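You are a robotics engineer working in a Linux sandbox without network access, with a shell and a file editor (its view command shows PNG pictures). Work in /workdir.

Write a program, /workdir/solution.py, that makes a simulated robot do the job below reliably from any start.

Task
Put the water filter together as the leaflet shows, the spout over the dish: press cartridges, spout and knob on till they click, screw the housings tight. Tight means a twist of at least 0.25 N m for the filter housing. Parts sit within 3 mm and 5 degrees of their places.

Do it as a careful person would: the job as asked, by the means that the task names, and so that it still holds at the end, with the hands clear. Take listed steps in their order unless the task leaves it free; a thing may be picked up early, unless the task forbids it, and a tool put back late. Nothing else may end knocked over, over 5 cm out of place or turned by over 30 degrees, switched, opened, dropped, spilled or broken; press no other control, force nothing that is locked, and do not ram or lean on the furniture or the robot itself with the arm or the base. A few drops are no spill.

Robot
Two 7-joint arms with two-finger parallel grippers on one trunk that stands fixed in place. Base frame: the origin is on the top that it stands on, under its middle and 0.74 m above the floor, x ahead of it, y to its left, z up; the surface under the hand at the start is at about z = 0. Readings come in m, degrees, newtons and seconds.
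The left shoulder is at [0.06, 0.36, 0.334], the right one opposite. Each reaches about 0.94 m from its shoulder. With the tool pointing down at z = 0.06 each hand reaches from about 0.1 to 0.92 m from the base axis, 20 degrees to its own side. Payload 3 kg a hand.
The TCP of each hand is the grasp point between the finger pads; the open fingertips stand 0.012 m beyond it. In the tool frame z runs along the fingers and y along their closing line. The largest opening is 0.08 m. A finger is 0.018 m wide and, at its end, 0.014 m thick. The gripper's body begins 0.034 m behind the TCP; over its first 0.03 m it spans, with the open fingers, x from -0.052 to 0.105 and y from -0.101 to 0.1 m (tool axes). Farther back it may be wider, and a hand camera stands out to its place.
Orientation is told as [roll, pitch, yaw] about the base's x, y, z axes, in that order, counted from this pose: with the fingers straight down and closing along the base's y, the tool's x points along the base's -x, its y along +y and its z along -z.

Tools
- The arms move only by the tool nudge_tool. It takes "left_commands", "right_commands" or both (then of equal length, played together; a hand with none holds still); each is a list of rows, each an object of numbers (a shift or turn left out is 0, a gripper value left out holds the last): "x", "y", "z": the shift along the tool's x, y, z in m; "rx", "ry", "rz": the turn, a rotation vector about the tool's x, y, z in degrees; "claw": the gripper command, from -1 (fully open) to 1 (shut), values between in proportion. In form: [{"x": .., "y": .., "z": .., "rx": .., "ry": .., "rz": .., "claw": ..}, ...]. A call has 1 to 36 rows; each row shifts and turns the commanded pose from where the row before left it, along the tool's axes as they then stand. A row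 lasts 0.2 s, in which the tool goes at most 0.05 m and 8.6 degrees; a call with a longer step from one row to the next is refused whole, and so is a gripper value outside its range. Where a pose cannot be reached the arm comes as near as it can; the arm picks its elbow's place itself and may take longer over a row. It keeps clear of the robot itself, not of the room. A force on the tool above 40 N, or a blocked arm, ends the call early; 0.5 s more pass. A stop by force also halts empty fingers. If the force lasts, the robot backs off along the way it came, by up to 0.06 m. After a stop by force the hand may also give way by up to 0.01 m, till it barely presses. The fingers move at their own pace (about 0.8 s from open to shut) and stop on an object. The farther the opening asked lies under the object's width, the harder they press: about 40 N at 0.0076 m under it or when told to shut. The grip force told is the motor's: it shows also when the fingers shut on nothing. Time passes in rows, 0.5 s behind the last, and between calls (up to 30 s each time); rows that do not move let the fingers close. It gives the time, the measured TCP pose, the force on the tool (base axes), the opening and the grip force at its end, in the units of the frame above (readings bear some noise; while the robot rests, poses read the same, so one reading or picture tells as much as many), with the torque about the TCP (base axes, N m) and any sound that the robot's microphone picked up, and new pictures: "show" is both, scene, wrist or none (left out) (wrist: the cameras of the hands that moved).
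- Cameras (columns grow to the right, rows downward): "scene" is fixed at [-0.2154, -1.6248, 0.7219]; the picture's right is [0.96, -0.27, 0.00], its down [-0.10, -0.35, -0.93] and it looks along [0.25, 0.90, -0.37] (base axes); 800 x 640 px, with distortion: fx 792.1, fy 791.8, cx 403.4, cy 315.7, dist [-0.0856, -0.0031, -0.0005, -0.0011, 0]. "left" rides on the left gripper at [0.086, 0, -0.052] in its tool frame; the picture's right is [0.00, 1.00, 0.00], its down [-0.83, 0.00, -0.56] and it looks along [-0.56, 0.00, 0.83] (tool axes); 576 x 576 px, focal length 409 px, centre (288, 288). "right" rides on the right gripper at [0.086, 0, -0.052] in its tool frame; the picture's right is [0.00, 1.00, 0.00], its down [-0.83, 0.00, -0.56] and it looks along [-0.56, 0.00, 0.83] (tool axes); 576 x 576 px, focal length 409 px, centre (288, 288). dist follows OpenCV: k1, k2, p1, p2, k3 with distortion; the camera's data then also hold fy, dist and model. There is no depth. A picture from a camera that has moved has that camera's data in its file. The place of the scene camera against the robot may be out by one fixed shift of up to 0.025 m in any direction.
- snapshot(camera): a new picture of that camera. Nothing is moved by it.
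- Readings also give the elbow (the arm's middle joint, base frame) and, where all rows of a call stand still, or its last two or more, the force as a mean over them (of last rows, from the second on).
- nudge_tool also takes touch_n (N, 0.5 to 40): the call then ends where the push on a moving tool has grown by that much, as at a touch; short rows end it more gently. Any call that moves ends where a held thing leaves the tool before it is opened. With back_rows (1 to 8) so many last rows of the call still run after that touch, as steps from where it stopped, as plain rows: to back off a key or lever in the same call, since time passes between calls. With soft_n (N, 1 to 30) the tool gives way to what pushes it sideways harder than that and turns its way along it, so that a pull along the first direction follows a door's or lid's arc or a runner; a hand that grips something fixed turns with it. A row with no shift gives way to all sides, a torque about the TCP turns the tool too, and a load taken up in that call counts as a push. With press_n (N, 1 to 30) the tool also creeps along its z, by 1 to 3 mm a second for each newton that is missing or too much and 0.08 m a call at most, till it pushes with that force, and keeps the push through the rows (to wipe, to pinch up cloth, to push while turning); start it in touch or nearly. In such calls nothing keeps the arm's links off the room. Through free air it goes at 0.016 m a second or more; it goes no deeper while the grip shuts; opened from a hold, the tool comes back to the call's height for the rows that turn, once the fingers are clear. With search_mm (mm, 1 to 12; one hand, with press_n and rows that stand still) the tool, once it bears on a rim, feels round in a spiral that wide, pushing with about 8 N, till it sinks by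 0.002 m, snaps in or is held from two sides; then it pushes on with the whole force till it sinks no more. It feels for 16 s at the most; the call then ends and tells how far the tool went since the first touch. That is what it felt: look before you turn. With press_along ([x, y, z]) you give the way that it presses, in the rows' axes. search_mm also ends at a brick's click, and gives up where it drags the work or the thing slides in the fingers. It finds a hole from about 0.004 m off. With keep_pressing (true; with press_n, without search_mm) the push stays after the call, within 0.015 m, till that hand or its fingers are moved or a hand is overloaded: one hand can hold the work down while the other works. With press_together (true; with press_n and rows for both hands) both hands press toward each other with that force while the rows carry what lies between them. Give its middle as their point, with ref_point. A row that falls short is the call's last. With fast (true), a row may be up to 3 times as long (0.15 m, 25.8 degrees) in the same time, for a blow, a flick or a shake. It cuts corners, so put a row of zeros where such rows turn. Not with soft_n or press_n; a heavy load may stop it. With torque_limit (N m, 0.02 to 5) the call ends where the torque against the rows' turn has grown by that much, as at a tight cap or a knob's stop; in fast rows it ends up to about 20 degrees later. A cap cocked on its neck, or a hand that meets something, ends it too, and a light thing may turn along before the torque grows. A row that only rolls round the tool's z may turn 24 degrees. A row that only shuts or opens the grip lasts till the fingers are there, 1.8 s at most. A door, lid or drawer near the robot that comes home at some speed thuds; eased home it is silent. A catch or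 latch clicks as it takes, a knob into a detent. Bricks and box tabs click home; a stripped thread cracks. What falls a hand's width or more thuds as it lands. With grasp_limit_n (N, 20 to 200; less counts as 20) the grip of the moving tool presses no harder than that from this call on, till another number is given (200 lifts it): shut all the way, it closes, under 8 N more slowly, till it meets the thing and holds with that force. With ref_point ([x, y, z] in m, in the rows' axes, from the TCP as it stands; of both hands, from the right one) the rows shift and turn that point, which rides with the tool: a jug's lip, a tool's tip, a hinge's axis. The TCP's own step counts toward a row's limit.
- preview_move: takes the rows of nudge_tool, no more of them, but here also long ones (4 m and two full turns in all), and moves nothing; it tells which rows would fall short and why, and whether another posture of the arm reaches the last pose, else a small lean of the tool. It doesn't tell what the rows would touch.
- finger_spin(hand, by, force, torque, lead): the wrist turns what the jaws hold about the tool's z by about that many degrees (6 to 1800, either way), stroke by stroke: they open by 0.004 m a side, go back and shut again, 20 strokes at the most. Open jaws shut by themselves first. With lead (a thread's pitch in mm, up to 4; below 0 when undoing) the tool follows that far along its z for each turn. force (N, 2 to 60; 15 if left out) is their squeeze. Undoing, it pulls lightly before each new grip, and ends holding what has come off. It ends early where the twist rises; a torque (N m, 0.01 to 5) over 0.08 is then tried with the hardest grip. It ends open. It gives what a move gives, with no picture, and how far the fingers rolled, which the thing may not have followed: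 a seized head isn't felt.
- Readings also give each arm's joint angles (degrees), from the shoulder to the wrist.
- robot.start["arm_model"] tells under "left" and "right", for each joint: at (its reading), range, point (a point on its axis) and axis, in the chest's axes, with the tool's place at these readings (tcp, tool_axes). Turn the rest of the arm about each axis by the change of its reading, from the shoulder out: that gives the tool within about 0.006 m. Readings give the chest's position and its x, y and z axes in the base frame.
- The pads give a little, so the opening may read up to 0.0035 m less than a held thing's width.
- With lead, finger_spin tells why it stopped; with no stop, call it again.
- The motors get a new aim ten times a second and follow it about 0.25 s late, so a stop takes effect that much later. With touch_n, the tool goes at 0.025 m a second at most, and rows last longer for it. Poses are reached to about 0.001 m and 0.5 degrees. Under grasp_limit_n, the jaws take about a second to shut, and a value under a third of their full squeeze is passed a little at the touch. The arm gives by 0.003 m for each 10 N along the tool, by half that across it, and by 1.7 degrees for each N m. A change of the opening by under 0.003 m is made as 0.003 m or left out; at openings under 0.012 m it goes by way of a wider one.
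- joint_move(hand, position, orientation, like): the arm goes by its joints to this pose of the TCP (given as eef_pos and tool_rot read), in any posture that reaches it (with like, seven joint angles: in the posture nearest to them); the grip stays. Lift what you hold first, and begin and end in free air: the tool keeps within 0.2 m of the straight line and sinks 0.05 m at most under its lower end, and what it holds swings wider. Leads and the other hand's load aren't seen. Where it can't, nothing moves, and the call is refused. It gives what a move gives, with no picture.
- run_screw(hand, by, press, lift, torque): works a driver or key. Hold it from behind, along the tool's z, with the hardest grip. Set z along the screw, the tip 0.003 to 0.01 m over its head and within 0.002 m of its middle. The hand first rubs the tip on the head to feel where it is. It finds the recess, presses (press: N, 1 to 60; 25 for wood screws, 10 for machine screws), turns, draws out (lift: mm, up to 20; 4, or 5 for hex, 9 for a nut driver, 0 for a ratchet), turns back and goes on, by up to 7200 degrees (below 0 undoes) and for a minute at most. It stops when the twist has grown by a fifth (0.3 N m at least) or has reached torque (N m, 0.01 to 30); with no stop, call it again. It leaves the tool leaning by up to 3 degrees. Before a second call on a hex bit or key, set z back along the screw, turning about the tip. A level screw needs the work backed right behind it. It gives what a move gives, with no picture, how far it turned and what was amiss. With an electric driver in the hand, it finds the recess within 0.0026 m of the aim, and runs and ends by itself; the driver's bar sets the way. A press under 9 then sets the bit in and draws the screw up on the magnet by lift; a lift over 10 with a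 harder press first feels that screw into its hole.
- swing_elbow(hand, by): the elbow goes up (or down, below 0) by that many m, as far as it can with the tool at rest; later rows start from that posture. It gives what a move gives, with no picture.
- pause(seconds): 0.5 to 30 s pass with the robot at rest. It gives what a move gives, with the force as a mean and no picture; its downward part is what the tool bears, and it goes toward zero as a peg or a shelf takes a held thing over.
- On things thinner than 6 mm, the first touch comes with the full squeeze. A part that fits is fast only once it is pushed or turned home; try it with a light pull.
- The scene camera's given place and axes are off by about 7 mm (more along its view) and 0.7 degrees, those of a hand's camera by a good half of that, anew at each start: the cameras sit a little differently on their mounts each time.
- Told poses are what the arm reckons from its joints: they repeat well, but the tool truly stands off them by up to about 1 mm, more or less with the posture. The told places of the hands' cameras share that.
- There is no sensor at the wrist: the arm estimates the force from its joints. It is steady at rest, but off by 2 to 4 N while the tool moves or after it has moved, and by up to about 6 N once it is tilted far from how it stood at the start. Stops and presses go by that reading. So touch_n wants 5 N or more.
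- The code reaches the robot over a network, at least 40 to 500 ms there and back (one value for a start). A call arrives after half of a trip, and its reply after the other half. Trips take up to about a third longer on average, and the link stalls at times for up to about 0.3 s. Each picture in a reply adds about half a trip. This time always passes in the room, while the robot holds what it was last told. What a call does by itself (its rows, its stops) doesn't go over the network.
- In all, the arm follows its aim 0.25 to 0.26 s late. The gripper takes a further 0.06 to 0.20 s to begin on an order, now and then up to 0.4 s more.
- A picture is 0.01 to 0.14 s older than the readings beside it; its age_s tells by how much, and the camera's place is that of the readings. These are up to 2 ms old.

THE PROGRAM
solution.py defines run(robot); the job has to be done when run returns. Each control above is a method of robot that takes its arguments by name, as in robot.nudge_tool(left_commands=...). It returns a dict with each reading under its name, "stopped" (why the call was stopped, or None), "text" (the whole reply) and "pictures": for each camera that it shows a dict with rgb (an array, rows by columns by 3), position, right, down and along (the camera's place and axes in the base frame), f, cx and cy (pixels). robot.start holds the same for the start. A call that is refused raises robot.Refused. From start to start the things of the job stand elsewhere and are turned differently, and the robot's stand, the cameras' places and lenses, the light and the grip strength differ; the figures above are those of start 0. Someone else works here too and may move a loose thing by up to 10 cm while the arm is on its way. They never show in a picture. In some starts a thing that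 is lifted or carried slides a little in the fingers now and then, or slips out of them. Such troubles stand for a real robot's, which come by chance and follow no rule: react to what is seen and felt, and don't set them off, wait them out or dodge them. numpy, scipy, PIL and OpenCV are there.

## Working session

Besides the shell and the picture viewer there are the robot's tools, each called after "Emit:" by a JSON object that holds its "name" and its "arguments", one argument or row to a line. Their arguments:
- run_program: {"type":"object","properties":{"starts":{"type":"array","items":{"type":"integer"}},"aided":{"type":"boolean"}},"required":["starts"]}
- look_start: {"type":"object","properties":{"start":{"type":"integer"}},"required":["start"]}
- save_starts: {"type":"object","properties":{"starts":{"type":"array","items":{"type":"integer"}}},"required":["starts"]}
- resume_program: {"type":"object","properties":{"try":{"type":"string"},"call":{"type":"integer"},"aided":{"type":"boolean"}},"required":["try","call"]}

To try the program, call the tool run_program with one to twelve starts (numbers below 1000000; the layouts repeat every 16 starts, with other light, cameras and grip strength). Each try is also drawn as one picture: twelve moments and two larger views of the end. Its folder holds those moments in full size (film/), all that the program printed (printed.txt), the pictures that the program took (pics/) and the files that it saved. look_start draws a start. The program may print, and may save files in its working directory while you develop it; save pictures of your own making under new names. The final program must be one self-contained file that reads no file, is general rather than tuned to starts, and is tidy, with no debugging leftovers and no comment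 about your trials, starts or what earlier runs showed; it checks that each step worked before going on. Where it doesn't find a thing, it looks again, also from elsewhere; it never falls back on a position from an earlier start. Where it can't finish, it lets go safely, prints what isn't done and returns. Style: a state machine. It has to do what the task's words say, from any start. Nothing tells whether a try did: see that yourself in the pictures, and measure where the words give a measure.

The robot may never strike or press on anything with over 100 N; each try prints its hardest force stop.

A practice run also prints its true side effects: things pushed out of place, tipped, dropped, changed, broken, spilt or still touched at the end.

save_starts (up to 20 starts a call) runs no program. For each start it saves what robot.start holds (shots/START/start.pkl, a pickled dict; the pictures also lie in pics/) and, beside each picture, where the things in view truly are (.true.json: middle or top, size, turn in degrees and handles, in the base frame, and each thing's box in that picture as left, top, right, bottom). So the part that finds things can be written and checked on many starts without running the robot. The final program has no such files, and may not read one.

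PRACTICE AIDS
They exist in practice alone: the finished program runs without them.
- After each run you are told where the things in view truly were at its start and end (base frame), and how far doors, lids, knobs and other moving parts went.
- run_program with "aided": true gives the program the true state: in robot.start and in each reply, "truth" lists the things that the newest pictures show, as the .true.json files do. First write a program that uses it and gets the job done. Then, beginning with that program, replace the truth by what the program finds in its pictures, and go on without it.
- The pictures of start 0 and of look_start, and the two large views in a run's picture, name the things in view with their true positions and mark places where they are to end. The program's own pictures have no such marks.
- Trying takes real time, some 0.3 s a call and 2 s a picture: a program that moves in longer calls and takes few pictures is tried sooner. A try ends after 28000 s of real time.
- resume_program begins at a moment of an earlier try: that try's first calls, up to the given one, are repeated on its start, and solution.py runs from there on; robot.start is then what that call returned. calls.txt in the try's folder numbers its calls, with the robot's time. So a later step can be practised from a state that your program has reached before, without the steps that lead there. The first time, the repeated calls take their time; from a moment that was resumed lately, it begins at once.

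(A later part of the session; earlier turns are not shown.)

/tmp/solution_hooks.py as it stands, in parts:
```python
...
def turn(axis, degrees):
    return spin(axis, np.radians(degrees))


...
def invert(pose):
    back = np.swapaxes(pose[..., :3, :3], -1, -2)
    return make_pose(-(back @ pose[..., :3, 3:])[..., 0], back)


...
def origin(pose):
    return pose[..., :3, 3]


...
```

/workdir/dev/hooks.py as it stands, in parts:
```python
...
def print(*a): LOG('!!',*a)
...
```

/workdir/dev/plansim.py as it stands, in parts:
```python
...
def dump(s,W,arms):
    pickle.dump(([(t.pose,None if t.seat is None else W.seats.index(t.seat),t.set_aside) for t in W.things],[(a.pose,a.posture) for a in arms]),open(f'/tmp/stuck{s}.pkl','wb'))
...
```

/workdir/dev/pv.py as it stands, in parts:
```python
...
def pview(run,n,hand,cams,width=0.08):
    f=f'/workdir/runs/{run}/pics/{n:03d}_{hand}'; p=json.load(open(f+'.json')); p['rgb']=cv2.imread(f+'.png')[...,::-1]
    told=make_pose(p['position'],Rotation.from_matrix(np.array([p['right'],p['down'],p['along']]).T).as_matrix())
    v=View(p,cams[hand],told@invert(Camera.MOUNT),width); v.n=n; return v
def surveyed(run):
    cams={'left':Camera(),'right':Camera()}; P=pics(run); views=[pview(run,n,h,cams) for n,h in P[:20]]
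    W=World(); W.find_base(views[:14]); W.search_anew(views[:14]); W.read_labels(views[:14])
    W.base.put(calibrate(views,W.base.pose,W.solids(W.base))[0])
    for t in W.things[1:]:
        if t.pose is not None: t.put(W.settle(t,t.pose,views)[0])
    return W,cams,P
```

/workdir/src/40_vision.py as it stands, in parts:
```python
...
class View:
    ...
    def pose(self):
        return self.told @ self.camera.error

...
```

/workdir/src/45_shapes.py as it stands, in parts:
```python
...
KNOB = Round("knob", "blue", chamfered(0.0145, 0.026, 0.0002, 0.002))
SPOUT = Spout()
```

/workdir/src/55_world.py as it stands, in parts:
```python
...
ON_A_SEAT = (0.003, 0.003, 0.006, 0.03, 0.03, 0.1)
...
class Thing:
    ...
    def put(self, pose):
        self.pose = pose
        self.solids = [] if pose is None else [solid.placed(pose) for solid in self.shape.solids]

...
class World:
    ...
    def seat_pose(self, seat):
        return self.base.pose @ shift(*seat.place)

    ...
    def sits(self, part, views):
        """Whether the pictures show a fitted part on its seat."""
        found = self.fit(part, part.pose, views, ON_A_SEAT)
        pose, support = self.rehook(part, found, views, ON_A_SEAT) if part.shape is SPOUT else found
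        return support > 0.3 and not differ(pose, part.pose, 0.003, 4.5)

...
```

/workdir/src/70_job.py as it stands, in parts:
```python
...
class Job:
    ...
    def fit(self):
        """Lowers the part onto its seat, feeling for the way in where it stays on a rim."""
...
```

```bash
cd /workdir && cat src/55_world.py
```

```text
# ---------------------------------------------------------------------------
# What is known of the table.
# ---------------------------------------------------------------------------
# How far a fit may shift (m) and turn (rad) a thing.
NEARLY_FIXED = (0.001, 0.001, 0.001, 0.001, 0.001, 0.003)
ON_ITS_SUPPORT = (0.01, 0.01, 1e-5, 1e-4, 1e-4, 0.3)
ANY_WAY = (0.01, 0.01, 0.008, 0.2, 0.2, 0.3)
IN_HAND = (0.004, 0.002, 0.004, 0.02, 0.1, 0.02)
ON_A_SEAT = (0.003, 0.003, 0.006, 0.03, 0.03, 0.1)
# The planes that a part may lie on where it is on the base, or leans against it.
BEDS = [shift(z=height) @ turn(axis, slope) for height in (0.015, DECK, 0.045)
        for axis, slope in [(0, 0), *itertools.product((0, 1), (-30, -15, 15, 30))]]
# The likeness from which a part counts as found, and from which the search ends.
LIKELY, SURE = 0.55, 1.45


@dataclass(eq=False)
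class Seat:
    """A part's place on the base.

    The part is lowered from hover above the height where it is let go, and has
    passed every rim that it could stick on once it is less than entered above it.
    """
    step: int
    shape: Shape
    place: tuple
    hover: float
    entered: float
    let_go: float = 0.0


def seats(cartridges):
    """The seats in the leaflet's order, given the cartridge for each neck."""
    return ([Seat(1, RING, (*neck, DECK), 0.03, 0.002, 0.0195) for neck in NECKS]
            + [Seat(2, shape, (*neck, DECK), 0.04, 0.0145) for shape, neck in zip(cartridges, NECKS)]
            + [Seat(3, HOUSING, (*neck, 0.038), 0.095, 0.0115) for neck in NECKS]
            + [Seat(4, DISH, (*RECESS, 0.022), 0.045, 0.004), Seat(5, SPOUT, (*SPOUT_POST, DECK), 0.04, 0.012),
               Seat(6, KNOB, (*KNOB_POST, DECK), 0.035, 0.008)])


def upright(pose):
    return pose[2, 2] > 0.8


def respun(pose):
    """A round part's pose, turned about its axis so that its -x points up as far as it can."""
    return pose if abs(pose[2, 2]) > 0.95 else pose @ spin(2, math.atan2(-pose[2, 1], -pose[2, 0]))


def nearest_lie(shape, pose):
    """The way of lying on the bare table that is most like the pose."""
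    lies = [lie for lie, _ in shape.lies]
    if shape is not SPOUT:
        pose, lies = respun(pose), lies + [shape.flipped]
    return max(lies, key=lambda lie: lie[2, :3] @ pose[2, :3])


def laid_flat(shape, pose):
    """The nearest pose in which a part rests on the bare table."""
    pose, lie = pose if shape is SPOUT else respun(pose), nearest_lie(shape, pose)
    change = pose @ invert(lie)
    flat = spin(2, math.atan2(change[1, 0] - change[0, 1], change[0, 0] + change[1, 1])) @ lie
    return moved(flat, (carry(pose, shape.middle[None]) - carry(flat, shape.middle[None]))[0] * [1, 1, 0])


def other_hooks(pose):
    """The poses that a spout with its stem in the same place may have as well."""
    flat = not differ(pose, laid_flat(SPOUT, pose), 0.002, 2) and not upright(pose)
    return list(pose @ turn(2, np.array([180]) if flat else np.arange(15, 360, 15)))


class Thing:
    """Its pose is None while it isn't known where it is; seat is set once it is fitted."""

    def __init__(self, shape):
        self.shape, self.seat, self.set_aside = shape, None, 0
        self.put(None)

    def put(self, pose):
        self.pose = pose
        self.solids = [] if pose is None else [solid.placed(pose) for solid in self.shape.solids]

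    @property
    def middle(self):
        return carry(self.pose, self.shape.middle[None])[0]


def colours_at(view, points):
    return np.stack([sample(view.balanced()[..., i], view.project(points)) for i in range(3)], -1)


def surface(view, shape, pose, solids, heights):
    """The colours on the flank of a round part at these heights, or None where they aren't in view."""
    eye = carry(invert(pose), origin(view.pose)[None])[0]
    z, angle = grid(heights, math.atan2(eye[1], eye[0]) + np.radians(np.arange(-45, 46, 1.5)))
    points = carry(pose, np.stack([shape.radius * np.cos(angle), shape.radius * np.sin(angle), z], -1))
    if np.hypot(*eye[:2]) < 0.55 * length(eye - shape.middle) or not view.shows(points, solids).all():
        return None
    return np.log(colours_at(view, points) + 10).reshape(len(heights), -1, 3).mean(0)


def band_evidence(view, shape, pose, solids):
    """Above zero where the wide band, which marks the open end, is at the foot."""
    zone = np.arange(0.011, 0.015 if shape is HOUSING else 0.0175, 0.001)
    strips = [surface(view, shape, pose, solids, heights)
              for heights in (zone, zone + 0.012, shape.height - zone, shape.height - zone - 0.012)]
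    if any(strip is None for strip in strips):
        return 0.0
    if shape is HOUSING:
        foot, head = ((a - b).mean(0) @ shape.mix for a, b in (strips[:2], strips[2:]))
        return float(np.clip((foot - head) / 0.1, -1, 1))
    ribs = [strip.mean(1) - cv2.GaussianBlur(strip.mean(1), (1, 0), 0, sigmaY=4).ravel() for strip in strips]
    foot, head = (((a - b) ** 2).mean() for a, b in (ribs[:2], ribs[2:]))
    return float((foot - head) / (foot + head + 2e-5))


def face_evidence(view, shape, pose, solids):
    """Above zero where the end in view is as it should be: slots in a dish's head, a hole in the others' foot."""
    eye = carry(invert(pose), origin(view.pose)[None])[0]
    head = eye[2] > 0
    x, y, z = grid(np.linspace(-0.8, 0.8, 17), np.linspace(-0.8, 0.8, 17), [shape.height * head])
    x, y, z = (column[np.hypot(x, y) < 0.81] for column in (x, y, z))
    points, out = carry(pose, np.stack([x * shape.radius, y * shape.radius, z], -1)), np.hypot(x, y)
    if unit(eye - z[0] * UP)[2] * (1 if head else -1) < 0.5 or not view.shows(points, solids).all():
        return 0.0
    colours = np.log(colours_at(view, points) + 10)
    if shape is HOUSING:
        smooth = np.stack([x ** 0, x, y, x * x, x * y, y * y], -1)
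        uneven = np.abs(colours - smooth @ np.linalg.lstsq(smooth, colours, rcond=None)[0])
        marked = (np.median(uneven.mean(1)) - 0.025) / 0.015
    elif shape is DISH:
        marked = colours[out < 0.66].mean(1).std() / 0.06 - 1
    else:
        marked = (colours[(out > 0.5) & (out < 0.7)].mean() - colours[out < 0.21].mean()) / 0.1 - 1
    return float(np.clip(marked, -1, 1)) * (1 if head == (shape is DISH) else -1)


def match_grille(view, pose, pixel=0.0005):
    """How well the slots of a dish near this pose show in the picture, and their shift and turn in its frame."""
    if unit(carry(invert(pose), origin(view.pose)[None])[0] - DISH.height * UP)[2] < 0.35:
        return 0.0, None, None
    steps = pixel * np.arange(-76, 77)
    y, x, z = grid(steps, steps, [DISH.height])
    pixels = view.project(carry(pose, np.stack([x, y, z], -1)))
    face = np.log(sample(view.channel(GREY), pixels) + 10).reshape(len(steps), -1)
    face = cv2.GaussianBlur(face, (0, 0), 5) - face
    found = []
    for heading in range(0, 180, 4):
        pattern = np.zeros((83, 83), np.float32)
        cv2.fillPoly(pattern, [np.round(16 * (carry(turn(2, heading), slot)[:, :2] / pixel + 41)).astype(np.int32)
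                               for slot in GRILLE.slots], 1, shift=4)
        pattern = cv2.GaussianBlur(pattern, (0, 0), 1) - cv2.GaussianBlur(pattern, (0, 0), 5)
        _, score, _, (column, row) = cv2.minMaxLoc(cv2.matchTemplate(face, pattern, cv2.TM_CCOEFF_NORMED))
        found.append((score, shift(steps[column + 41], steps[row + 41]), turn(2, heading)))
    return max(found, key=lambda entry: entry[0])


def slot_evidence(views, pose):
    """From 0 to 1: how plainly the slots of a dish show at this pose."""
    score, offset, _ = max((match_grille(view, pose) for view in views if view.shows(origin(pose)[None], []).all()),
                           key=lambda match: match[0], default=(0, None, None))
    return ramp(score, 0.4, 0.6) if score > 0.4 and length(origin(offset)) < 0.004 else 0


def locate(shape, pose, views, solids, freedom, frame=None, search=0.006):
    """Like fit, but a dish is also fitted by its slots where they show."""
    found = [fit(shape, pose, views, solids, freedom, frame, search)]
    for view in views[:3] if shape is DISH else ():
        score, offset, heading = match_grille(view, pose)
        if score > 0.5:
            slotted, support = fit(GRILLE, pose @ offset @ heading, views, solids, freedom, frame, 0.0015)
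            found.append((slotted @ invert(heading), support))
            break
    return max(found, key=lambda entry: entry[1] - 0.15 * (entry is found[0]))


class World:
    def __init__(self):
        self.base, self.leaflet, self.rest = Thing(BASE), Thing(LEAFLET), Thing(REST)
        self.parts = [Thing(shape) for shape in [RING] * 3 + [HOUSING] * 3 + [KNOB] + CARTRIDGES + [DISH, SPOUT]]
        self.things = [self.base, self.leaflet, self.rest] + self.parts
        self.seats = seats(CARTRIDGES)

    def solids(self, *without):
        return TRUNK + [solid for thing in self.things if thing not in without for solid in thing.solids]

    def bounds(self):
        """The table, the wall behind it, and the work places to either side, whose things aren't looked at."""
        if self.base.pose is None:
            return [TABLE]
        x, y, _ = self.base.middle
        back = max([x + 0.37] + [solid.high[0] + 0.005 for part in self.loose() for solid in part.solids])
        return [TABLE, box((back, 2), (-2, 2), (0, 2)),
                box((-0.1, 1), (y + 0.68, 2), (0, 0.3)), box((-0.1, 1), (-2, y - 0.68), (0, 0.3))]

    def loose(self):
        return [part for part in self.parts if part.seat is None and part.pose is not None]

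    def open_seats(self):
        return [seat for seat in self.seats if all(part.seat is not seat for part in self.parts)]

    def seats_for(self, part):
        """The open seats that take the part, the nearest first."""
        return sorted((seat for seat in self.open_seats() if seat.shape is part.shape),
                      key=lambda seat: length(origin(self.seat_pose(seat)) - part.middle))

    def seat_pose(self, seat):
        return self.base.pose @ shift(*seat.place)

    def stuck_on(self, part):
        """The open seat that the part rests on without being fitted, or None. A ring must be round its neck."""
        if part.shape is RING and carry(part.pose, circle(0, 0, 0, RING.radius))[:, 2].max() > NECK_TOP - 0.0015:
            return None
        seat = self.seats_for(part)[0]
        off_centre = length((origin(self.seat_pose(seat)) - origin(part.pose))[:2])
        return seat if upright(part.pose) and off_centre < 0.006 else None

    def due(self):
        """The loose parts of the first step that isn't finished."""
        step = self.open_seats()[0].step
        return [part for part in self.loose() if self.seats_for(part)[0].step == step]

    def ghosts(self, part):
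        """The solids of all parts that may be fitted before this one, at their seats."""
        last = self.seats_for(part)[0].step if part else self.seats[-1].step
        return [solid.placed(self.seat_pose(seat)) for seat in self.open_seats()
                if seat.step <= last and not (part and self.seats_for(part) == [seat]) for solid in seat.shape.solids]

    def fit(self, thing, pose, views, freedom=ON_ITS_SUPPORT, search=0.006):
        """Fits the thing to the nearest views that show it. Returns the pose and the share borne out."""
        others = self.solids(thing)
        corners = carry(pose, np.vstack([solid.corners for solid in thing.shape.solids]))
        worth = [view.shows(corners, []).mean() / length(origin(view.pose) - corners.mean(0)) for view in views]
        best = [views[i] for i in np.argsort(worth)[::-1][:6] if worth[i] > 0]
        return locate(thing.shape, pose, best, others, freedom, search=search)

    def overlap(self, part, pose):
        """How deep the part would stand in other things."""
        return -clearance(self.solids(part) + [TABLE], carry_balls(pose, part.shape.balls)).min()

    def credit(self, thing, pose, support):
        """A fit's support, less for a part that would stand in other things."""
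        return support - 20 * max(self.overlap(thing, pose) - 0.004, 0) if thing in self.parts else support

    def rested(self, part, pose):
        """The pose, leaning from this one, in which the part lies lowest on what is under it."""
        middle = carry(pose, part.shape.middle[None])[0]
        roll, pitch, height = grid(np.arange(-42, 43, 6), np.arange(-42, 43, 6), np.arange(0.004, 0.07, 0.002))
        poses = moved(turn(0, roll) @ turn(1, pitch) @ moved(pose, -middle), middle * [1, 1, 0] + height[:, None] * UP)
        depths = -clearance(self.solids(part) + [TABLE], carry_balls(poses, part.shape.balls), 0.0).min(-1)
        return poses[np.argmin(height + 5 * depths + 5e-5 * np.hypot(roll, pitch))]

    def refit(self, thing, pose, views):
        """Fits the thing on its support or on the bare table; where it fits poorly, also from places round about."""
        found = [self.fit(thing, pose, views)]
        if thing in self.parts:
            flat = laid_flat(thing.shape, pose)
            if np.abs(flat - pose)[2, 2:].sum() > 0.001 and self.overlap(thing, flat) < 0.004:
                found.append(self.fit(thing, flat, views))
        starts = list(moved(pose, circle(0, 0, 0, 0.006, 6))) if found[0][1] < 0.6 else []
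        if found[0][1] < 0.85 and abs(pose[2, 2]) < 0.3 and thing.shape in CARTRIDGES + [HOUSING, DISH]:
            starts += [pose @ shift(z=along) for along in (-0.018, -0.009, 0.009, 0.018)]
            if thing.shape not in CARTRIDGES:
                starts += [pose @ shift(z=along) @ thing.shape.flipped for along in (-0.008, 0, 0.008)]
        found += [self.fit(thing, start, views, search=0.004) for start in starts]
        best = max(found, key=lambda entry: self.credit(thing, *entry) + 0.05 * (entry is found[0]))
        if thing.shape is DISH and abs(pose[2, 2]) < 0.3:
            swung = moved(turn(2, np.arange(-20, 21, 10)) @ moved(best[0], -origin(best[0])), origin(best[0]))
            return max((self.fit(thing, start, views) for start in swung), key=lambda entry: entry[1])
        return self.rehook(thing, best, views, ON_ITS_SUPPORT) if thing.shape is SPOUT else best

    def rehook(self, spout, found, views, freedom):
        """Turns a fitted spout about its stem where more edges speak for its hook there, and fewer against it."""
        def evidence(pose, support):
            shown = sum(len(visible_outline(view, SPOUT, pose, self.solids(spout))[0]) for view in views)
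            return (support - 0.25) * shown

        deepest = max(self.overlap(spout, found[0]), 0) + 0.004
        others = [self.fit(spout, start, views, freedom, 0.004) for start in other_hooks(found[0])
                  if self.overlap(spout, start) < deepest]
        best = max(others, key=lambda entry: evidence(*entry), default=found)
        return best if best[1] > found[1] + 0.03 and evidence(*best) > 1.1 * evidence(*found) else found

    def settle(self, thing, pose, views):
        """Fits the thing flat on its support; where it can't lie so, or hardly looks so, also raised and leaning."""
        flat, support = self.refit(thing, pose, views)
        room = thing not in self.parts or self.overlap(thing, flat) < 0.004
        if room and (support > (0.8 if thing.shape is RING else 0.5) or thing not in self.parts):
            return flat, support
        starts = [moved(flat, rise * UP) for rise in (0, 0.006)]
        if thing.shape is RING:
            starts += [moved(turn(2, heading) @ RING.leaning(25), origin(pose)) for heading in range(0, 360, 45)]
            starts.append(moved(pose, (NECK_TOP - DECK) * UP))
        found = [self.fit(thing, start, views, ANY_WAY) for start in starts]
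        for start in [pose, flat, *moved(pose, circle(0, 0, 0, 0.008, 6))]:
            found.append(self.fit(thing, self.rested(thing, start), views, ANY_WAY))
        free, _ = max(found, key=lambda entry: entry[1])
        found += [self.fit(thing, start, views, ANY_WAY) for start in (free, self.rested(thing, free))]
        free, better = max(found, key=lambda entry: self.credit(thing, *entry))
        sunk = max(0, -clearance([TABLE], carry_balls(free, thing.shape.balls)).min())
        return (moved(free, sunk * UP), better) if not room or better > support + 0.15 else (flat, support)

    def sits(self, part, views):
        """Whether the pictures show a fitted part on its seat."""
        found = self.fit(part, part.pose, views, ON_A_SEAT)
        pose, support = self.rehook(part, found, views, ON_A_SEAT) if part.shape is SPOUT else found
        return support > 0.3 and not differ(pose, part.pose, 0.003, 4.5)

    def orient(self, part, views):
        """Turns the model of a round part end for end where the pictures show it so. Returns the evidence."""
        if part.shape in (RING, SPOUT):
            return 1.0
        tests = [band_evidence] * (part.shape.height > 0.05) + [face_evidence]
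        others = self.solids(part)
        votes = [(test(view, part.shape, part.pose, others), length(origin(view.pose) - part.middle))
                 for view in views for test in tests]
        evidence = sum(vote * (0.4 / distance) ** 2 for vote, distance in votes)
        if evidence < -0.2:
            part.put(self.fit(part, part.pose @ part.shape.flipped, views)[0])
        return evidence

    def find_base(self, views):
        """Finds the base, and with it how the cameras sit."""
        for guess in Search(BASE, views, TRUNK, cell=0.005).guesses((0.15, 0.7, -0.45, 0.45), [UPRIGHT], 1):
            pose, support = calibrate(views, guess, TRUNK)
            self.base.put(pose if support > 0.3 else None)

    def read_labels(self, views):
        """Gives each neck the cartridge that has its label's colour."""
        colours = []
        for x, y in LABELS:
            spots = grid(x + np.array([-0.004, 0.004]), y + np.linspace(-0.018, 0.018, 5), [DECK])
            points = carry(self.base.pose, np.stack(spots, -1))
            colours.append(np.median(np.vstack(
                [colours_at(view, points[view.shows(points, self.solids(self.base))]) for view in views]), 0))
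        order = max(itertools.permutations(CARTRIDGES), key=lambda shapes: sum(
            colour @ shape.mix for colour, shape in zip(colours, shapes)))
        self.seats = seats(order)

    def update(self, views):
        """Corrects the place of each loose part that should show in two of the views; gives it up where it doesn't."""
        for part in self.loose():
            points, others = carry(part.pose, part.shape.balls[:, :3]), self.solids(part)
            shown = np.array([view.shows(points, others).mean() for view in views])
            if (shown > 0.9).sum() > 1 and self.fit(part, part.pose, views)[1] < 0.14:
                part.put(None)
            elif (shown > 0.6).sum() > 1 and part.shape is not SPOUT:
                pose, support = self.refit(part, part.pose, views)
                if support > 0.6 and length(carry(pose, part.shape.middle[None])[0] - part.middle) > 0.003:
                    part.put(pose)
                    self.orient(part, views)

    def search(self, views):
        """Looks for the things whose place isn't known."""
        for thing in (self.leaflet, self.rest):
            if thing.pose is None:
                self.look_for_fixture(thing, views)
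        for part in self.parts:
            if part.pose is None and part.shape is not RING:
                self.look_on_seats(part, views)
            if part.pose is None:
                self.look_for(part, views)

    def search_anew(self, views):
        """Looks for all that isn't fitted. What isn't found keeps its place until that is seen from nearby."""
        things = [thing for thing in self.things[1:] if thing.seat is None]
        former = [(thing.shape, thing.pose) for thing in things if thing.pose is not None]
        for thing in things:
            thing.put(None)
        self.search(views)
        for thing, (shape, pose) in itertools.product(things, former):
            if thing.pose is None and thing.shape is shape:
                thing.put(None if thing in self.parts and self.overlap(thing, pose) > 0.006 else pose)

    def round_base(self, near, far, side):
        x, y, _ = origin(self.base.pose)
        return x - near, x + far, y - side, y + side

    def look_for_fixture(self, thing, views):
        guesses = Search(thing.shape, views, self.solids()).guesses(self.round_base(0.45, 0.36, 0.5), [UPRIGHT], 1)
        pose, support = self.refit(thing, guesses[0], views) if guesses else (None, 0)
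        thing.put(pose if support > 0.35 else None)

    def look_on_seats(self, part, views):
        """Finds a part that has fallen onto a seat. A dish that lies flat in its recess is fitted by that."""
        free = [seat for seat in self.open_seats() if seat.shape is part.shape]
        leans = [UPRIGHT] + other_hooks(UPRIGHT) * (part.shape is SPOUT)
        if part.shape in CARTRIDGES:
            leans += [turn(2, heading) @ turn(1, lean) for lean, step in ((5, 60), (13, 30))
                      for heading in range(0, 360, step)]
        starts = [self.seat_pose(seat) @ shift(z=0.7 * seat.entered) @ lean for seat in free for lean in leans]
        found = [self.fit(part, start, views, ON_A_SEAT) for start in starts
                 if any(view.shows(carry(start, part.shape.balls[:, :3]), []).all() for view in views)]
        pose, support = max(found, key=lambda entry: entry[1], default=(None, 0))
        if support > (0.55 if part.shape in (SPOUT, HOUSING) else 0.68):
            part.put(pose)
            if self.orient(part, views) > 0 and part.shape is DISH:
                part.seat = None if differ(pose, self.seat_pose(free[0]), 0.003, 4) else free[0]

    def look_for(self, part, views):
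        """Looks on the table, then also on the base and on other things, till the part is found for sure."""
        shape, solids, table = part.shape, self.solids(), self.round_base(0.45, 0.36, 0.65)
        unlike = [other for other in self.loose() if shape.cue in COLOURS and other.shape.cue != shape.cue]
        hiding = [solid for solid in self.solids(self.rest, *unlike) if shape is not SPOUT or solid.high[2] > 0.012]
        search = Search(shape, views, hiding, self.base.pose)

        def guesses(region, beds, count):
            return [pose for pose in search.guesses(region, beds, count) if self.overlap(part, pose) < 0.014]

        def merit(pose):
            leans, depth = differ(pose, laid_flat(shape, pose), 0.001, 1), max(self.overlap(part, pose) - 0.005, 0)
            slots = slot_evidence(views, pose) if shape is DISH else 0
            return search.likeness(pose, solids) + 0.7 * slots - 40 * depth - 0.05 * leans

        def candidates():
            for pose in guesses(table, [UPRIGHT], 4)[:5]:
                yield self.settle(part, pose, views)
            region = self.round_base(0.15, 0.15, 0.28)
            starts = guesses(region, BEDS, 1)[:8] + guesses(region, [shift(z=NECK_TOP)], 1)
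            starts += guesses(table, [shift(z=0.01), shift(z=DISH.height)], 1)[:3]
            free = [self.fit(part, pose, views, ANY_WAY, 0.009)[0] for pose in starts]
            for pose in sorted(free, key=merit)[-1:]:
                yield self.fit(part, pose, views, ANY_WAY)
                yield self.settle(part, pose, views)

        found, best = None, LIKELY
        for pose, support in candidates():
            worth = merit(pose) if support > 0.28 else 0
            if worth > best:
                found, best = pose, worth
            if best > SURE:
                break
        part.put(found)
        if found is not None:
            self.orient(part, views)
```

View /workdir/v/a.png

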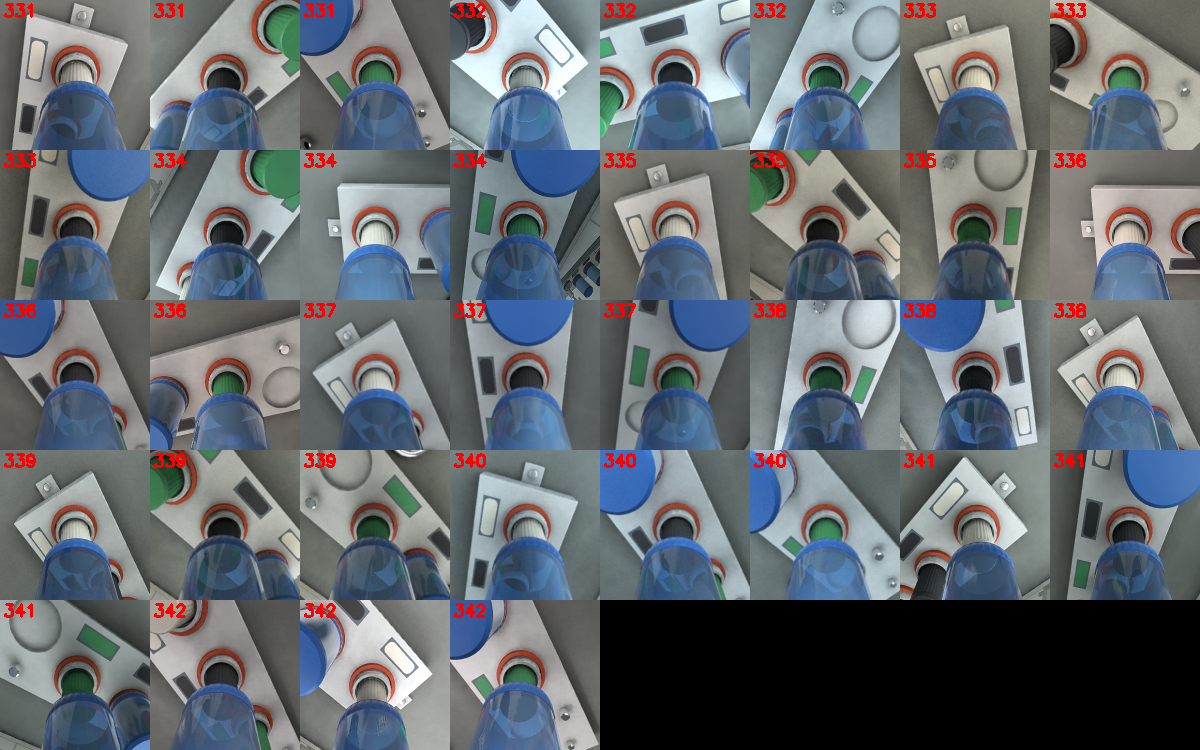

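```bash
cd /workdir && cat src/70_job.py
```

```text
# ---------------------------------------------------------------------------
# The job, as a state machine. Each state is a method that returns the next state.
# ---------------------------------------------------------------------------
class State(Enum):
    SURVEY = auto()
    CHOOSE = auto()
    APPROACH = auto()
    GRASP = auto()
    PUSH = auto()
    TAMP = auto()
    CARRY = auto()
    ALIGN = auto()
    SET_DOWN = auto()
    FIT = auto()
    PRESS = auto()
    SCREW = auto()
    RELEASE = auto()
    CHECK = auto()
    TAKE_BACK = auto()
    SHAKE = auto()
    REVIEW = auto()
    LOOK_AGAIN = auto()
    RECOVER = auto()
    LEAVE = auto()
    END = auto()


MOST_SETBACKS, MOST_PLANS, MOST_TRIES = 40, 120, 3
TIGHT, LEAST_TURN = 0.5, 720
SWING = np.array([10, 20, 10, 0, -10, -20, -10, 0])
# Where the left camera stops to see the whole table (x, y, z, heading, lean); the right one mirrors it.
SURVEY_STOPS = ((0.30, 0.62, 0.50, 40, 42), (0.45, 0.36, 0.52, 0, 34), (0.38, 0.22, 0.50, -10, 52),
                (0.27, 0.08, 0.48, -60, 34), (0.42, 0.06, 0.52, -90, 34), (0.38, -0.10, 0.50, -20, 34),
                (0.40, 0.0, 0.50, 40, 34))
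# Further stops of a repeated survey, for the far corners of the table.
CORNER_STOPS = ((0.54, 0.52, 0.50, 90, 34), (0.40, 0.52, 0.48, 10, 8))


def survey_pose(side, x, y, z, heading, lean):
    rotation = turn(2, side * heading) @ turn(1, lean) @ TOOL_DOWN
    return moved(rotation, [x, side * y, z] - origin(rotation @ Camera.MOUNT))


class Job:
    def __init__(self, robot):
        self.robot, self.world = robot, World()
        self.arms = [Arm(robot, hand) for hand in ("left", "right")]
        self.planner = Planner(self.world, self.arms)
        self.plan = self.hold = self.place = self.goal = self.missing = self.last_seen = None
        self.setbacks = self.plans = self.dead_ends = 0
        self.replans = self.failed_tries = 0
        self.clinging = False

    def run(self):
        state = State.SURVEY
        while state is not State.END:
            try:
                state = getattr(self, state.name.lower())()
            except Exception as trouble:
                state = self.setback(trouble, State.END if state is State.LEAVE else State.RECOVER)
            if self.setbacks > MOST_SETBACKS and state is not State.END:
                state = State.LEAVE
        for seat in self.world.open_seats():
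            print(f"Not done: a {seat.shape.name} isn't fitted.")

    def setback(self, trouble, state):
        self.setbacks += 1
        print(f"Setback: {trouble}")
        return state

    # Moving and looking.

    def send_home(self, arm):
        if arm.parked:
            return
        self.arm = arm
        route = self.planner.way_home(arm)
        arm.stuck = True
        if route:
            arm.follow(route)
        else:
            arm.go(in_the_open(arm.pose, LEVELS[-2]))
            arm.hop(arm.easiest(arm.park))
        arm.stuck = False

    def call_on(self, arm):
        """Gives the table to this arm."""
        for other in self.arms:
            if other is not arm:
                self.send_home(other)
        self.arm = arm

    def start_out(self, arm, goal, route, width=None):
        self.call_on(arm)
        self.goal = goal
        if width is not None:
            arm.grip(width)
        arm.follow(route, goal)

    def look_at(self, point, distance, count, leans=(0, 17, 34), arms=None):
        """Pictures of a point from several sides."""
        views = []
        for _ in range(count):
            found = self.planner.viewpoint(arms or self.arms, point, distance, leans, views)
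            if found:
                self.start_out(*found)
                views.append(self.arm.look())
        return views

    def sweep(self, stops, offset):
        """Pictures of the whole table from high above it."""
        views = []
        for arm in self.arms:
            self.call_on(arm)
            self.send_home(arm)
            arm.grip(0.08)
            relief = find_hop(arm, arm.pose, arm.posture, arm.park, arm.park, hand_balls(0.08), self.planner.solids())
            if relief and arm.chain.strain(arm.posture) > 1.0:
                arm.follow(relief)
            for stop in stops:
                arm.travel(line(arm.pose, moved(survey_pose(arm.side, *stop), offset), 0.045), exactly=False)
                views.append(arm.look())
        return views

    def miss(self, part, place):
        """Gives up the part's known pose, to look for it round the place."""
        self.missing, self.last_seen, part.seat = part, place, None
        part.put(None)
        return State.LOOK_AGAIN

    def lose(self, part, trouble):
        return self.setback(f"the {part.shape.name} {trouble}", self.miss(part, part.middle))

    # The states.

    def survey(self):
        """Finds the base, the cameras' errors and all that is loose."""
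        world, first = self.world, self.world.base.pose is None
        if first:
            for arm in self.arms:
                arm.go(raised(arm.pose, arm.park[2, 3]), 0.045)
        stops = SURVEY_STOPS if first else CORNER_STOPS + SURVEY_STOPS
        views = self.sweep(stops, 0.03 * np.array([0, (self.dead_ends + 1) % 3 - 1, 0]))
        if first:
            world.find_base(views)
            if world.base.pose is None:
                return self.dead_end("the base isn't found")
        world.search_anew(views)
        if first:
            world.read_labels(views)
            for arm in self.arms[::-1]:
                views += self.look_at(carry(world.base.pose, np.array([[0, 0.03, DECK]]))[0], 0.22, 3, (0,), [arm])
            world.base.put(calibrate(views, world.base.pose, world.solids(world.base))[0])
            for thing in world.things[1:]:
                if thing.pose is not None:
                    thing.put(world.settle(thing, thing.pose, views)[0])
        return State.CHOOSE

    def dead_end(self, trouble):
        self.dead_ends += 1
        self.planner.failures.clear()
        for part in self.world.parts:
            part.set_aside = min(part.set_aside, 1)
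        return self.setback(trouble, State.SURVEY if self.dead_ends < 4 else State.LEAVE)

    def choose(self):
        world = self.world
        self.plans += 1
        if self.plans > MOST_PLANS:
            return State.LEAVE
        if not world.open_seats():
            return State.REVIEW
        if not world.due():
            return self.dead_end(f"no {world.open_seats()[0].shape.name} is found")
        parked = all(arm.parked for arm in self.arms)
        self.plan = self.planner.next_plan(last_resort=parked and self.dead_ends > 0)
        if self.plan:
            return State.TAMP if isinstance(self.plan, Tamp) else State.APPROACH
        if parked:
            return self.dead_end(f"there is no way to the {world.due()[0].shape.name}")
        for arm in self.arms:
            self.send_home(arm)
        return State.CHOOSE

    def approach(self):
        """Brings the hand over the part and makes sure that it still lies as planned."""
        plan, world = self.plan, self.world
        arm, part = plan.arm, plan.part
        self.start_out(arm, plan.tool, plan.route, plan.opening)
        if isinstance(plan, Transfer) and not arm.in_reach(plan.onward.legs[0]):
            raise Halt("the way on is out of reach")
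        view, planned = arm.look(), part.pose
        pose, support = world.refit(part, planned, [view])
        found_again = part is self.missing and length(part.middle - self.last_seen) < 0.004
        if support < 0.3 and not found_again or self.replans > 3:
            self.replans = 0
            self.planner.note_failure(arm, plan.tool)
            return self.lose(part, "isn't where it was")
        if support >= 0.3:
            part.put(pose)
            world.orient(part, [view])
        self.goal = part.pose @ invert(planned) @ plan.tool
        self.replans += 1
        if differ(self.goal, plan.tool, 0.006 * self.replans, 6 * self.replans):
            return State.CHOOSE
        self.replans = 0
        arm.go(moved(self.goal, APPROACH * UP))
        if arm.feel(self.goal) > 0.003:
            raise Halt("the fingers met something")
        return State.PUSH if isinstance(plan, Push) else State.GRASP

    def grasp(self):
        arm, plan = self.arm, self.plan
        arm.grip(0)
        if not arm.holds(plan.grip.width):
            raise Halt(f"the {plan.part.shape.name} isn't in the fingers")
        self.hold, self.place, self.failed_tries, arm.clicked = plan.grip.tool, plan.part.pose, 0, False
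        if plan.part.shape is HOUSING and plan.target.seat and plan.target.seat is self.world.stuck_on(plan.part):
            self.place = self.world.seat_pose(plan.target.seat)
            return State.SCREW
        arm.go(moved(self.goal, APPROACH * UP), 0.015)
        return State.CARRY

    def push(self):
        arm, plan = self.arm, self.plan
        start, way = origin(arm.pose), unit(plan.offset)
        plan.part.set_aside += 1
        arm.feel(moved(self.goal, plan.offset), force=15)
        place = plan.part.middle + origin(arm.pose) - start
        arm.go(moved(arm.pose, -0.008 * way))
        arm.rise(APPROACH)
        return self.miss(plan.part, place)

    def tamp(self):
        arm, plan = self.plan.arm, self.plan
        self.start_out(arm, plan.tool, plan.route, plan.opening)
        arm.go(plan.tool)
        arm.feel(moved(plan.tool, -0.028 * UP), 0.003, 12)
        arm.go(moved(plan.tool, 0.03 * UP))
        plan.part.seat = plan.seat
        plan.part.put(self.world.seat_pose(plan.seat))
        return State.CHECK

    def carry(self):
        """Brings the part over its target; where that keeps going wrong, over the table, to be taken anew."""
        arm, plan, planner = self.arm, self.plan, self.planner
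        solids = planner.solids(plan.part)
        wanted = [plan.target] if self.failed_tries < MOST_TRIES * (1 if plan.target.seat else 2) else []
        fallbacks = planner.fallbacks(plan.part, solids) if self.failed_tries < 2 * MOST_TRIES else []
        for target in itertools.chain(wanted, fallbacks):
            costs = planner.placings(arm, plan.part, self.hold, plan.grip, target, solids)
            found = planner.carry_route(arm, plan.part, self.hold, plan.grip, target, costs, solids)
            if found:
                plan.target, (self.place, route) = target, found
                self.goal = self.place @ self.hold
                arm.follow(route, self.goal, step=GENTLE)
                return State.ALIGN
        planner.note_failure(arm, plan.tool)
        self.put_down_here()
        return self.lose(plan.part, "can't be carried on")

    def align(self):
        """Sees how the part sits in the fingers, and where its seat is in the same picture."""
        arm, part, seat, world = self.arm, self.plan.part, self.plan.target.seat, self.world
        if not arm.holds(self.plan.grip.width):
            raise Halt(f"the {part.shape.name} has left the fingers")
        view, planned = arm.look(), self.goal
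        pose, support = locate(part.shape, arm.pose @ invert(self.hold), [view], [], IN_HAND, arm.pose)
        if seat and part.set_aside < 2 and support < (0.5 if part.shape is SPOUT else 0.3):
            self.failed_tries = MOST_TRIES
            return self.setback(f"the {part.shape.name} isn't held as planned", State.CARRY)
        if support > 0.3:
            self.hold = invert(pose) @ arm.pose
        self.goal = self.place @ self.hold
        if differ(self.goal, planned, 0.012, 8):
            return self.setback(f"the {part.shape.name} has slid in the fingers", State.CARRY)
        if seat is None:
            return State.SET_DOWN
        blockers = world.solids(part) + [solid.placed(pose) for solid in part.shape.solids]
        base, support = fit(BASE, world.base.pose, [view], blockers, NEARLY_FIXED, search=0.003)
        if support > 0.4:
            self.goal = moved(self.goal, origin(base @ shift(*seat.place)) - origin(world.seat_pose(seat)))
        return State.FIT

    def set_down(self):
        """An early touch is tried again elsewhere; if it comes there too, the part hangs lower than it seems."""
        arm, part = self.arm, self.plan.part
        arm.go(moved(self.goal, self.plan.target.hover * UP))
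        if self.lower(0.02, -0.006) > 0.008 and not self.failed_tries:
            raise Halt("the place isn't free")
        part.set_aside += upright(part.pose) == upright(self.place)
        part.put(self.place)
        arm.grip(max(self.plan.grip.width + 0.004, 0.012), 1.6)  # The part stops rocking between the fingers.
        self.let_go()
        return State.SHAKE if self.clinging else State.CHECK

    def lower(self, near, last):
        """Lowers the held part till it touches or is so far above its goal, slowly once near. Returns its height."""
        if self.arm.feel(moved(self.goal, near * UP), 0.004, 6) < 0.002:
            self.arm.feel(moved(self.goal, last * UP), 0.0015, 6)
        return self.height()

    def height(self):
        """How far the held part still is above its goal."""
        return self.arm.pose[2, 3] - self.goal[2, 3]

    def put_down_here(self):
        self.arm.feel(moved(self.arm.pose, -self.arm.pose[2, 3] * UP))
        self.plan.part.put(self.arm.pose @ invert(self.hold))
        self.let_go()

    def let_go(self):
        self.hold = None
        self.arm.grip(release_width(self.plan.grip))
        self.arm.go(backed(self.arm.pose, RETREAT), 0.015)

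    def fit(self):
        """Lowers the part onto its seat, feeling for the way in where it stays on a rim."""
        arm, shape, seat = self.arm, self.plan.part.shape, self.plan.target.seat
        arm.go(moved(self.goal, seat.hover * UP))
        if self.lower(0.025, 0 if shape is RING else -0.002) > seat.entered and shape is not RING:
            arm.press(10, search_mm=4)
        if shape not in (RING, HOUSING, DISH):
            return State.PRESS
        if self.height() > seat.entered:
            raise Halt(f"the {shape.name} doesn't go onto its seat")
        return State.SCREW if shape is HOUSING else State.RELEASE

    def press(self):
        """Presses harder and harder till the part clicks; with more than a steady push only past the rims.

        A cartridge that stays high a second time is taken to be past them, hanging lower than it seems.
        """
        arm, seat = self.arm, self.plan.target.seat
        for force in (15, 22, 30, 30):
            if not arm.clicked:
                arm.press(force)
            if not arm.clicked and self.height() < -0.02:
                self.failed_tries = MOST_TRIES
                raise Halt(f"the {seat.shape.name} gives way in the fingers")
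        entered = self.height() < seat.entered or seat.shape in CARTRIDGES and self.failed_tries > 0
        for step in (0.0008, 0.0016, 0.003):
            if entered and not arm.clicked:
                arm.feel(moved(arm.pose, -0.024 * UP), step, 40)
        if not arm.clicked:
            raise Halt(f"the {seat.shape.name} doesn't click")
        return State.RELEASE

    def screw(self):
        """Screws the housing down tight. One that gets tight too soon, or not at all, is taken off again."""
        arm, turned, tight = self.arm, 0, False
        for _ in range(3):
            if not tight:
                more, tight = arm.twist(1100, TIGHT)
                turned += more
        if tight and turned > LEAST_TURN:
            return State.RELEASE
        arm.twist(-1400, 2 * TIGHT)
        raise Halt("the housing doesn't screw down")

    def release(self):
        part, seat = self.plan.part, self.plan.target.seat
        part.seat = seat
        part.put(moved(self.place, -seat.let_go * UP))
        self.let_go()
        return State.CHECK

    def check(self):
        """Looks whether the part stays where it was let go."""
        part, world = self.plan.part, self.world
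        if part.seat and part.shape not in (RING, DISH):
            if world.sits(part, [self.arm.look()]):
                return State.CHOOSE
            if self.clings():
                return self.setback(f"the {part.shape.name} clings to a finger", State.TAKE_BACK)
            if world.sits(part, self.look_at(part.middle, 0.25, 2)):
                return State.CHOOSE
            return self.lose(part, "doesn't stay on its seat")
        pose, support = world.settle(part, part.pose, [self.arm.look()])
        if support < 0.3:
            return self.lose(part, "isn't where it was put")
        if part.seat and length(origin(pose) - origin(part.pose)) < 0.003 and pose[2, 2] > 0.996:
            return State.CHOOSE
        part.put(pose)
        if part.seat:
            part.seat = None
            return self.setback(f"the {part.shape.name} isn't on its seat", State.CHOOSE)
        return State.CHOOSE

    def clings(self):
        """Feels, well clear of where the part was let go, whether it has stayed on a finger."""
        arm, grip = self.arm, self.plan.grip
        if arm.feel(backed(self.goal, RETREAT + 0.015)) > 0.008:
            return False
        arm.grip(0)
        self.clinging = arm.holds(grip.width)
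        arm.grip(release_width(grip))
        return self.clinging

    def take_back(self):
        """Shuts the fingers on a part that clings to one of them, to bring it to the open table."""
        arm, plan = self.arm, self.plan
        arm.grip(0)
        self.hold, self.failed_tries, plan.part.seat, arm.clicked = plan.grip.tool, MOST_TRIES, None, False
        return State.CARRY

    def shake(self):
        """Shakes a clinging part off, low over the table, about those of the hand's axes for which there is room."""
        arm, part = self.arm, self.plan.part
        if not self.clings():
            return State.CHECK
        swings = np.stack([arm.pose @ turn(axis, SWING) for axis in range(3)])
        _, blocked = follow_clear(arm, arm.posture, swings, hand_balls(arm.width), self.planner.solids(part), 0.005)
        for swing in swings[blocked == 0]:
            reply = arm.nudge(arm.rows(np.tile(swing[1::2], (8, 1, 1))) + [{}, {}], fast=True)
            if reply["stopped"]:
                raise Halt(reply["stopped"])
        return self.setback(f"the {part.shape.name} has to be shaken off", State.SHAKE)

    def review(self):
        """Looks whether the parts that a hand could have knocked off are still in their places."""
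        world = self.world
        views = self.look_at(carry(world.base.pose, np.array([[*RECESS, 0.06]]))[0], 0.3, 3, (0, 17))
        for part in world.parts:
            if views and part.shape in (DISH, SPOUT, KNOB) and not world.sits(part, views):
                return self.lose(part, "has left its seat")
        return State.LEAVE

    def look_again(self):
        """Looks for what is missing where it was last seen; if it seems to be well off from there, once more there."""
        part, place, world = self.missing, self.last_seen, self.world
        wanted = [part] + world.loose()
        for _ in range(2):
            part.put(None)
            views = self.look_at(place, 0.34, 4)
            if views:
                world.update(views)
                world.search(views)
            if any(other.pose is None for other in wanted):
                return State.SURVEY
            if part.seat or length((part.middle - place)[:2]) < 0.1:
                break
            place = part.middle
        return State.CHOOSE

    def recover(self):
        """Draws the hand back after a move that went wrong."""
        arm = self.arm
        if self.goal is not None:
            self.planner.note_failure(arm, self.goal)
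        self.goal = None
        if self.hold is not None and arm.holds(self.plan.grip.width):
            if arm.clicked and self.plan.target.seat:
                return State.RELEASE
            self.failed_tries += 1
            arm.feel(raised(arm.pose, (self.place @ self.hold)[2, 3] + self.plan.target.hover), force=30)
            return State.CARRY
        dropped, self.hold = self.hold, None
        if self.plan and arm is self.plan.arm:
            arm.grip(self.plan.opening)
        arm.feel(raised(arm.pose, min(arm.pose[2, 3] + APPROACH, 0.25)), force=30)
        if self.plan is None or self.plan.part.pose is None:
            return State.SURVEY
        if dropped is not None:
            self.plan.part.put(arm.pose @ invert(dropped))
        if self.plan.part.seat or length(origin(arm.pose) - self.plan.part.middle) > 0.15:
            return State.CHOOSE
        return self.miss(self.plan.part, self.plan.part.middle * [1, 1, 0])

    def leave(self):
        """Puts down what is still held and takes both hands away."""
        if self.hold is not None:
            self.put_down_here()
        for arm in self.arms:
            self.send_home(arm)
        return State.END


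def run(robot):
    Job(robot).run()
```

```bash
cd /workdir && cat dev/pv.py; cat dev/spfit.py; ls runs/084_start331 | head -30; grep -n -i "spout" runs/084_start331/printed.txt | head -30
```

```text
# views from the pics/ of a run without hooks
import sys; sys.path.insert(0,'/workdir/dev')
from lib import *
import json
def pics(run): return sorted(int(os.path.basename(f)[:3]) if 0 else (int(os.path.basename(f).split('_')[0]),os.path.basename(f)[:-4].split('_')[1]) for f in glob.glob(f'/workdir/runs/{run}/pics/*.png') if not os.path.basename(f).startswith('000'))
def pview(run,n,hand,cams,width=0.08):
    f=f'/workdir/runs/{run}/pics/{n:03d}_{hand}'; p=json.load(open(f+'.json')); p['rgb']=cv2.imread(f+'.png')[...,::-1]
    told=make_pose(p['position'],Rotation.from_matrix(np.array([p['right'],p['down'],p['along']]).T).as_matrix())
    v=View(p,cams[hand],told@invert(Camera.MOUNT),width); v.n=n; return v
def surveyed(run):
    cams={'left':Camera(),'right':Camera()}; P=pics(run); views=[pview(run,n,h,cams) for n,h in P[:20]]
    W=World(); W.find_base(views[:14]); W.search_anew(views[:14]); W.read_labels(views[:14])
    W.base.put(calibrate(views,W.base.pose,W.solids(W.base))[0])
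    for t in W.things[1:]:
        if t.pose is not None: t.put(W.settle(t,t.pose,views)[0])
    return W,cams,P
import sys; sys.path.insert(0,'/workdir/dev')
from rv import *
name=sys.argv[1]; E=[]
for s in range(16,32):
    views,base,truth,start,shots=calibrated(s); W=World()
    for t,P in zip(W.things,pickle.load(open(f'/workdir/dev/world{s}.pkl','rb'))): t.put(P)
    T=truth['things'] if isinstance(truth,dict) else truth
    for part in [p for p in W.parts if name in p.shape.name]:
        t=min(T,key=lambda t: length(np.array(t['centre'])-part.middle)); out=[]
        for d in ((0.003,0.002,0),(-0.002,-0.003,0)):
            P=moved(part.pose,d); P=moved(P,(t['centre'][2]-part.middle[2])*UP*(name!='spout'))
            if name=='dish': P=shift(*origin(P))
            Q,sup=W.fit(part,P,views); e=(np.array(t['centre'])-carry(Q,part.shape.middle[None])[0])*1000; out.append((e,sup)); E.append([*e,sup])
        if len(sys.argv)>2: print(s,[(e.round(1).tolist(),round(float(x),2)) for e,x in out])
E=np.array(E); print(name,'rms xy %.2f max %.1f'%(np.sqrt((E[:,:2]**2).sum(1).mean()),np.hypot(*E[:,:2].T).max()),'sup min %.2f mean %.2f'%(E[:,3].min(),E[:,3].mean()))
calls.txt
film
film.png
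pics
printed.txt
solution.py
```

```bash
cd /workdir && cat > dev/sp331.py <<'EOF'
import sys; sys.path.insert(0,'/workdir/dev')
from pv import *
run='084_start331'
W,cams,P=surveyed(run); H=dict(P)
sp=[p for p in W.parts if p.shape is SPOUT][0]
for part in W.parts: part.put(None)
for seat in W.seats:
    part=[p for p in W.parts if p.shape is seat.shape and p.seat is None][0]; part.seat=seat; part.put(W.seat_pose(seat))
knob=[p for p in W.parts if p.shape is KNOB][0]; kp=knob.pose
def rel(P):
    D=invert(sp.pose)@P
    return (origin(D)*1000).round(1), np.degrees(Rotation.from_matrix(D[:3,:3]).as_rotvec()).round(1)
pickle.dump((W,cams,P),open('/tmp/w331.pkl','wb'))
for ns,k in (([877],0),([883,886],0),([913,916,921],1)):
    knob.put(kp if k else None)
    views=[pview(run,n,H[n],cams,0.03) for n in ns]
    for y in (-10,-7,-4,0,4,7):
        Q,s=W.fit(sp,sp.pose@turn(2,y),views,ON_A_SEAT); print(ns,y,rel(Q),round(s,2))
    print('sits',W.sits(sp,views))
EOF
time python3 dev/sp331.py; cat runs/084_start331/printed.txt | tail -20; grep -n "def fit" -A70 src/*.py | grep -v "55_world\|70_job" | head -120
```

```text
[877] -10 (array([-2. ,  0.1,  3.3]), array([ -0. ,   0.7, -12.3])) 0.61
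[877] -7 (array([-3.1,  0.1, -1. ]), array([-0.1,  2. , -6. ])) 0.7
[877] -4 (array([-3.3,  0.1, -1.7]), array([-0.1,  2.2, -6. ])) 0.65
[877] 0 (array([-3. ,  0. , -2.3]), array([-0.1,  1.9, -5.3])) 0.66
[877] 4 (array([-3.2, -0.1, -2.8]), array([-0.2,  1.8, -2.7])) 0.61
[877] 7 (array([-2.9, -0.1, -2.6]), array([-0.2,  1.3,  1.7])) 0.61
sits False
[883, 886] -10 (array([-0.6,  0.1, -0.1]), array([ 0. , -0. , -6.9])) 0.68
[883, 886] -7 (array([-0.6,  0.1, -0.2]), array([-0. ,  0. , -6.6])) 0.68
[883, 886] -4 (array([-0.6,  0. , -0.3]), array([-0. , -0. , -6.5])) 0.68
[883, 886] 0 (array([-0.4, -0.1, -1.5]), array([-0. , -0.4, -3.1])) 0.56
[883, 886] 4 (array([-0.4,  0. , -0.3]), array([-0. , -0.3,  1.8])) 0.53
[883, 886] 7 (array([-0.4, -0. , -0.6]), array([-0.1, -0.2,  5.3])) 0.52
sits True
[913, 916, 921] -10 (array([-0.6, -0.1, -0.7]), array([-0. ,  0.1, -7. ])) 0.7
[913, 916, 921] -7 (array([-0.6, -0.1, -0.7]), array([-0. ,  0.1, -6.9])) 0.7
[913, 916, 921] -4 (array([-0.6, -0.1, -0.7]), array([-0.1,  0.1, -6.6])) 0.7
[913, 916, 921] 0 (array([-0.5, -0.2, -0.3]), array([-0.2, -0. , -3.5])) 0.62
[913, 916, 921] 4 (array([-0.6, -0.3, -0.5]), array([-0.3,  0.1,  0.7])) 0.59
[913, 916, 921] 7 (array([-0.7, -0.3, -0.4]), array([-0.3,  0.1,  4.8])) 0.56
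sits True
Setback: the seal ring doesn't go onto its seat
Setback: stopped in row 8 (right hand): the held thing left the tool; the commanded pose is now the measured one
Setback: stopped in row 7 (left hand): the held thing left the tool; the commanded pose is now the measured one
Setback: stopped in row 24 (right hand): the held thing left the tool; the commanded pose is now the measured one
Setback: stopped in row 6 (right hand): the held thing left the tool; the commanded pose is now the measured one
Setback: stopped in row 23 (left hand): the held thing left the tool; the commanded pose is now the measured one
Setback: stopped in row 6 (left hand): the held thing left the tool; the commanded pose is now the measured one
src/40_vision.py:196:def fit(shape, pose, views, solids, freedom, frame=None, search=0.006):
src/40_vision.py-197-    """Moves the shape onto its edges in the views.
src/40_vision.py-198-
src/40_vision.py-199-    Freedom tells how far it may shift (m) and turn (rad) along the axes of the frame.
src/40_vision.py-200-    Returns the pose and the share of the outline in view that is borne out by edges.
src/40_vision.py-201-    """
src/40_vision.py-202-    frame = shift(*carry(pose, shape.middle[None])[0]) if frame is None else frame
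src/40_vision.py-203-    motion, stiffness = np.zeros(6), np.diag(1 / np.square(freedom))
src/40_vision.py-204-    for share in (1, 0.7, 0.5, 0.3, 0.2, 0.1, 0.1):
src/40_vision.py-205-        now = frame @ small_motion(motion) @ invert(frame) @ pose
src/40_vision.py-206-        matrix, pull, borne, total = stiffness.copy(), -stiffness @ motion, 0, 0
src/40_vision.py-207-        for view in views:
src/40_vision.py-208-            scale = view.focal / length(origin(now) - origin(view.pose))
src/40_vision.py-209-            reach = max(2.0, max(share * search, 1.5 * shape.tolerance) * scale)
src/40_vision.py-210-            edges = find_edges(view, shape, now, solids, reach)
src/40_vision.py-211-            rows, weights = edges.rows(frame), edges.weights(reach) / 4
src/40_vision.py-212-            matrix += rows.T @ (rows * weights[:, None])
src/40_vision.py-213-            pull += rows.T @ (edges.offsets * weights)
src/40_vision.py-214-            borne += edges.borne(shape.tolerance * scale).sum()
src/40_vision.py-215-            total += len(edges.points)
src/40_vision.py-216-        motion += np.linalg.solve(matrix, pull)
src/40_vision.py-217-    return frame @ small_motion(motion) @ invert(frame) @ pose, borne / max(total, 20)
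--
--
real	0m44.059s
user	0m44.975s
sys	0m0.612s
```

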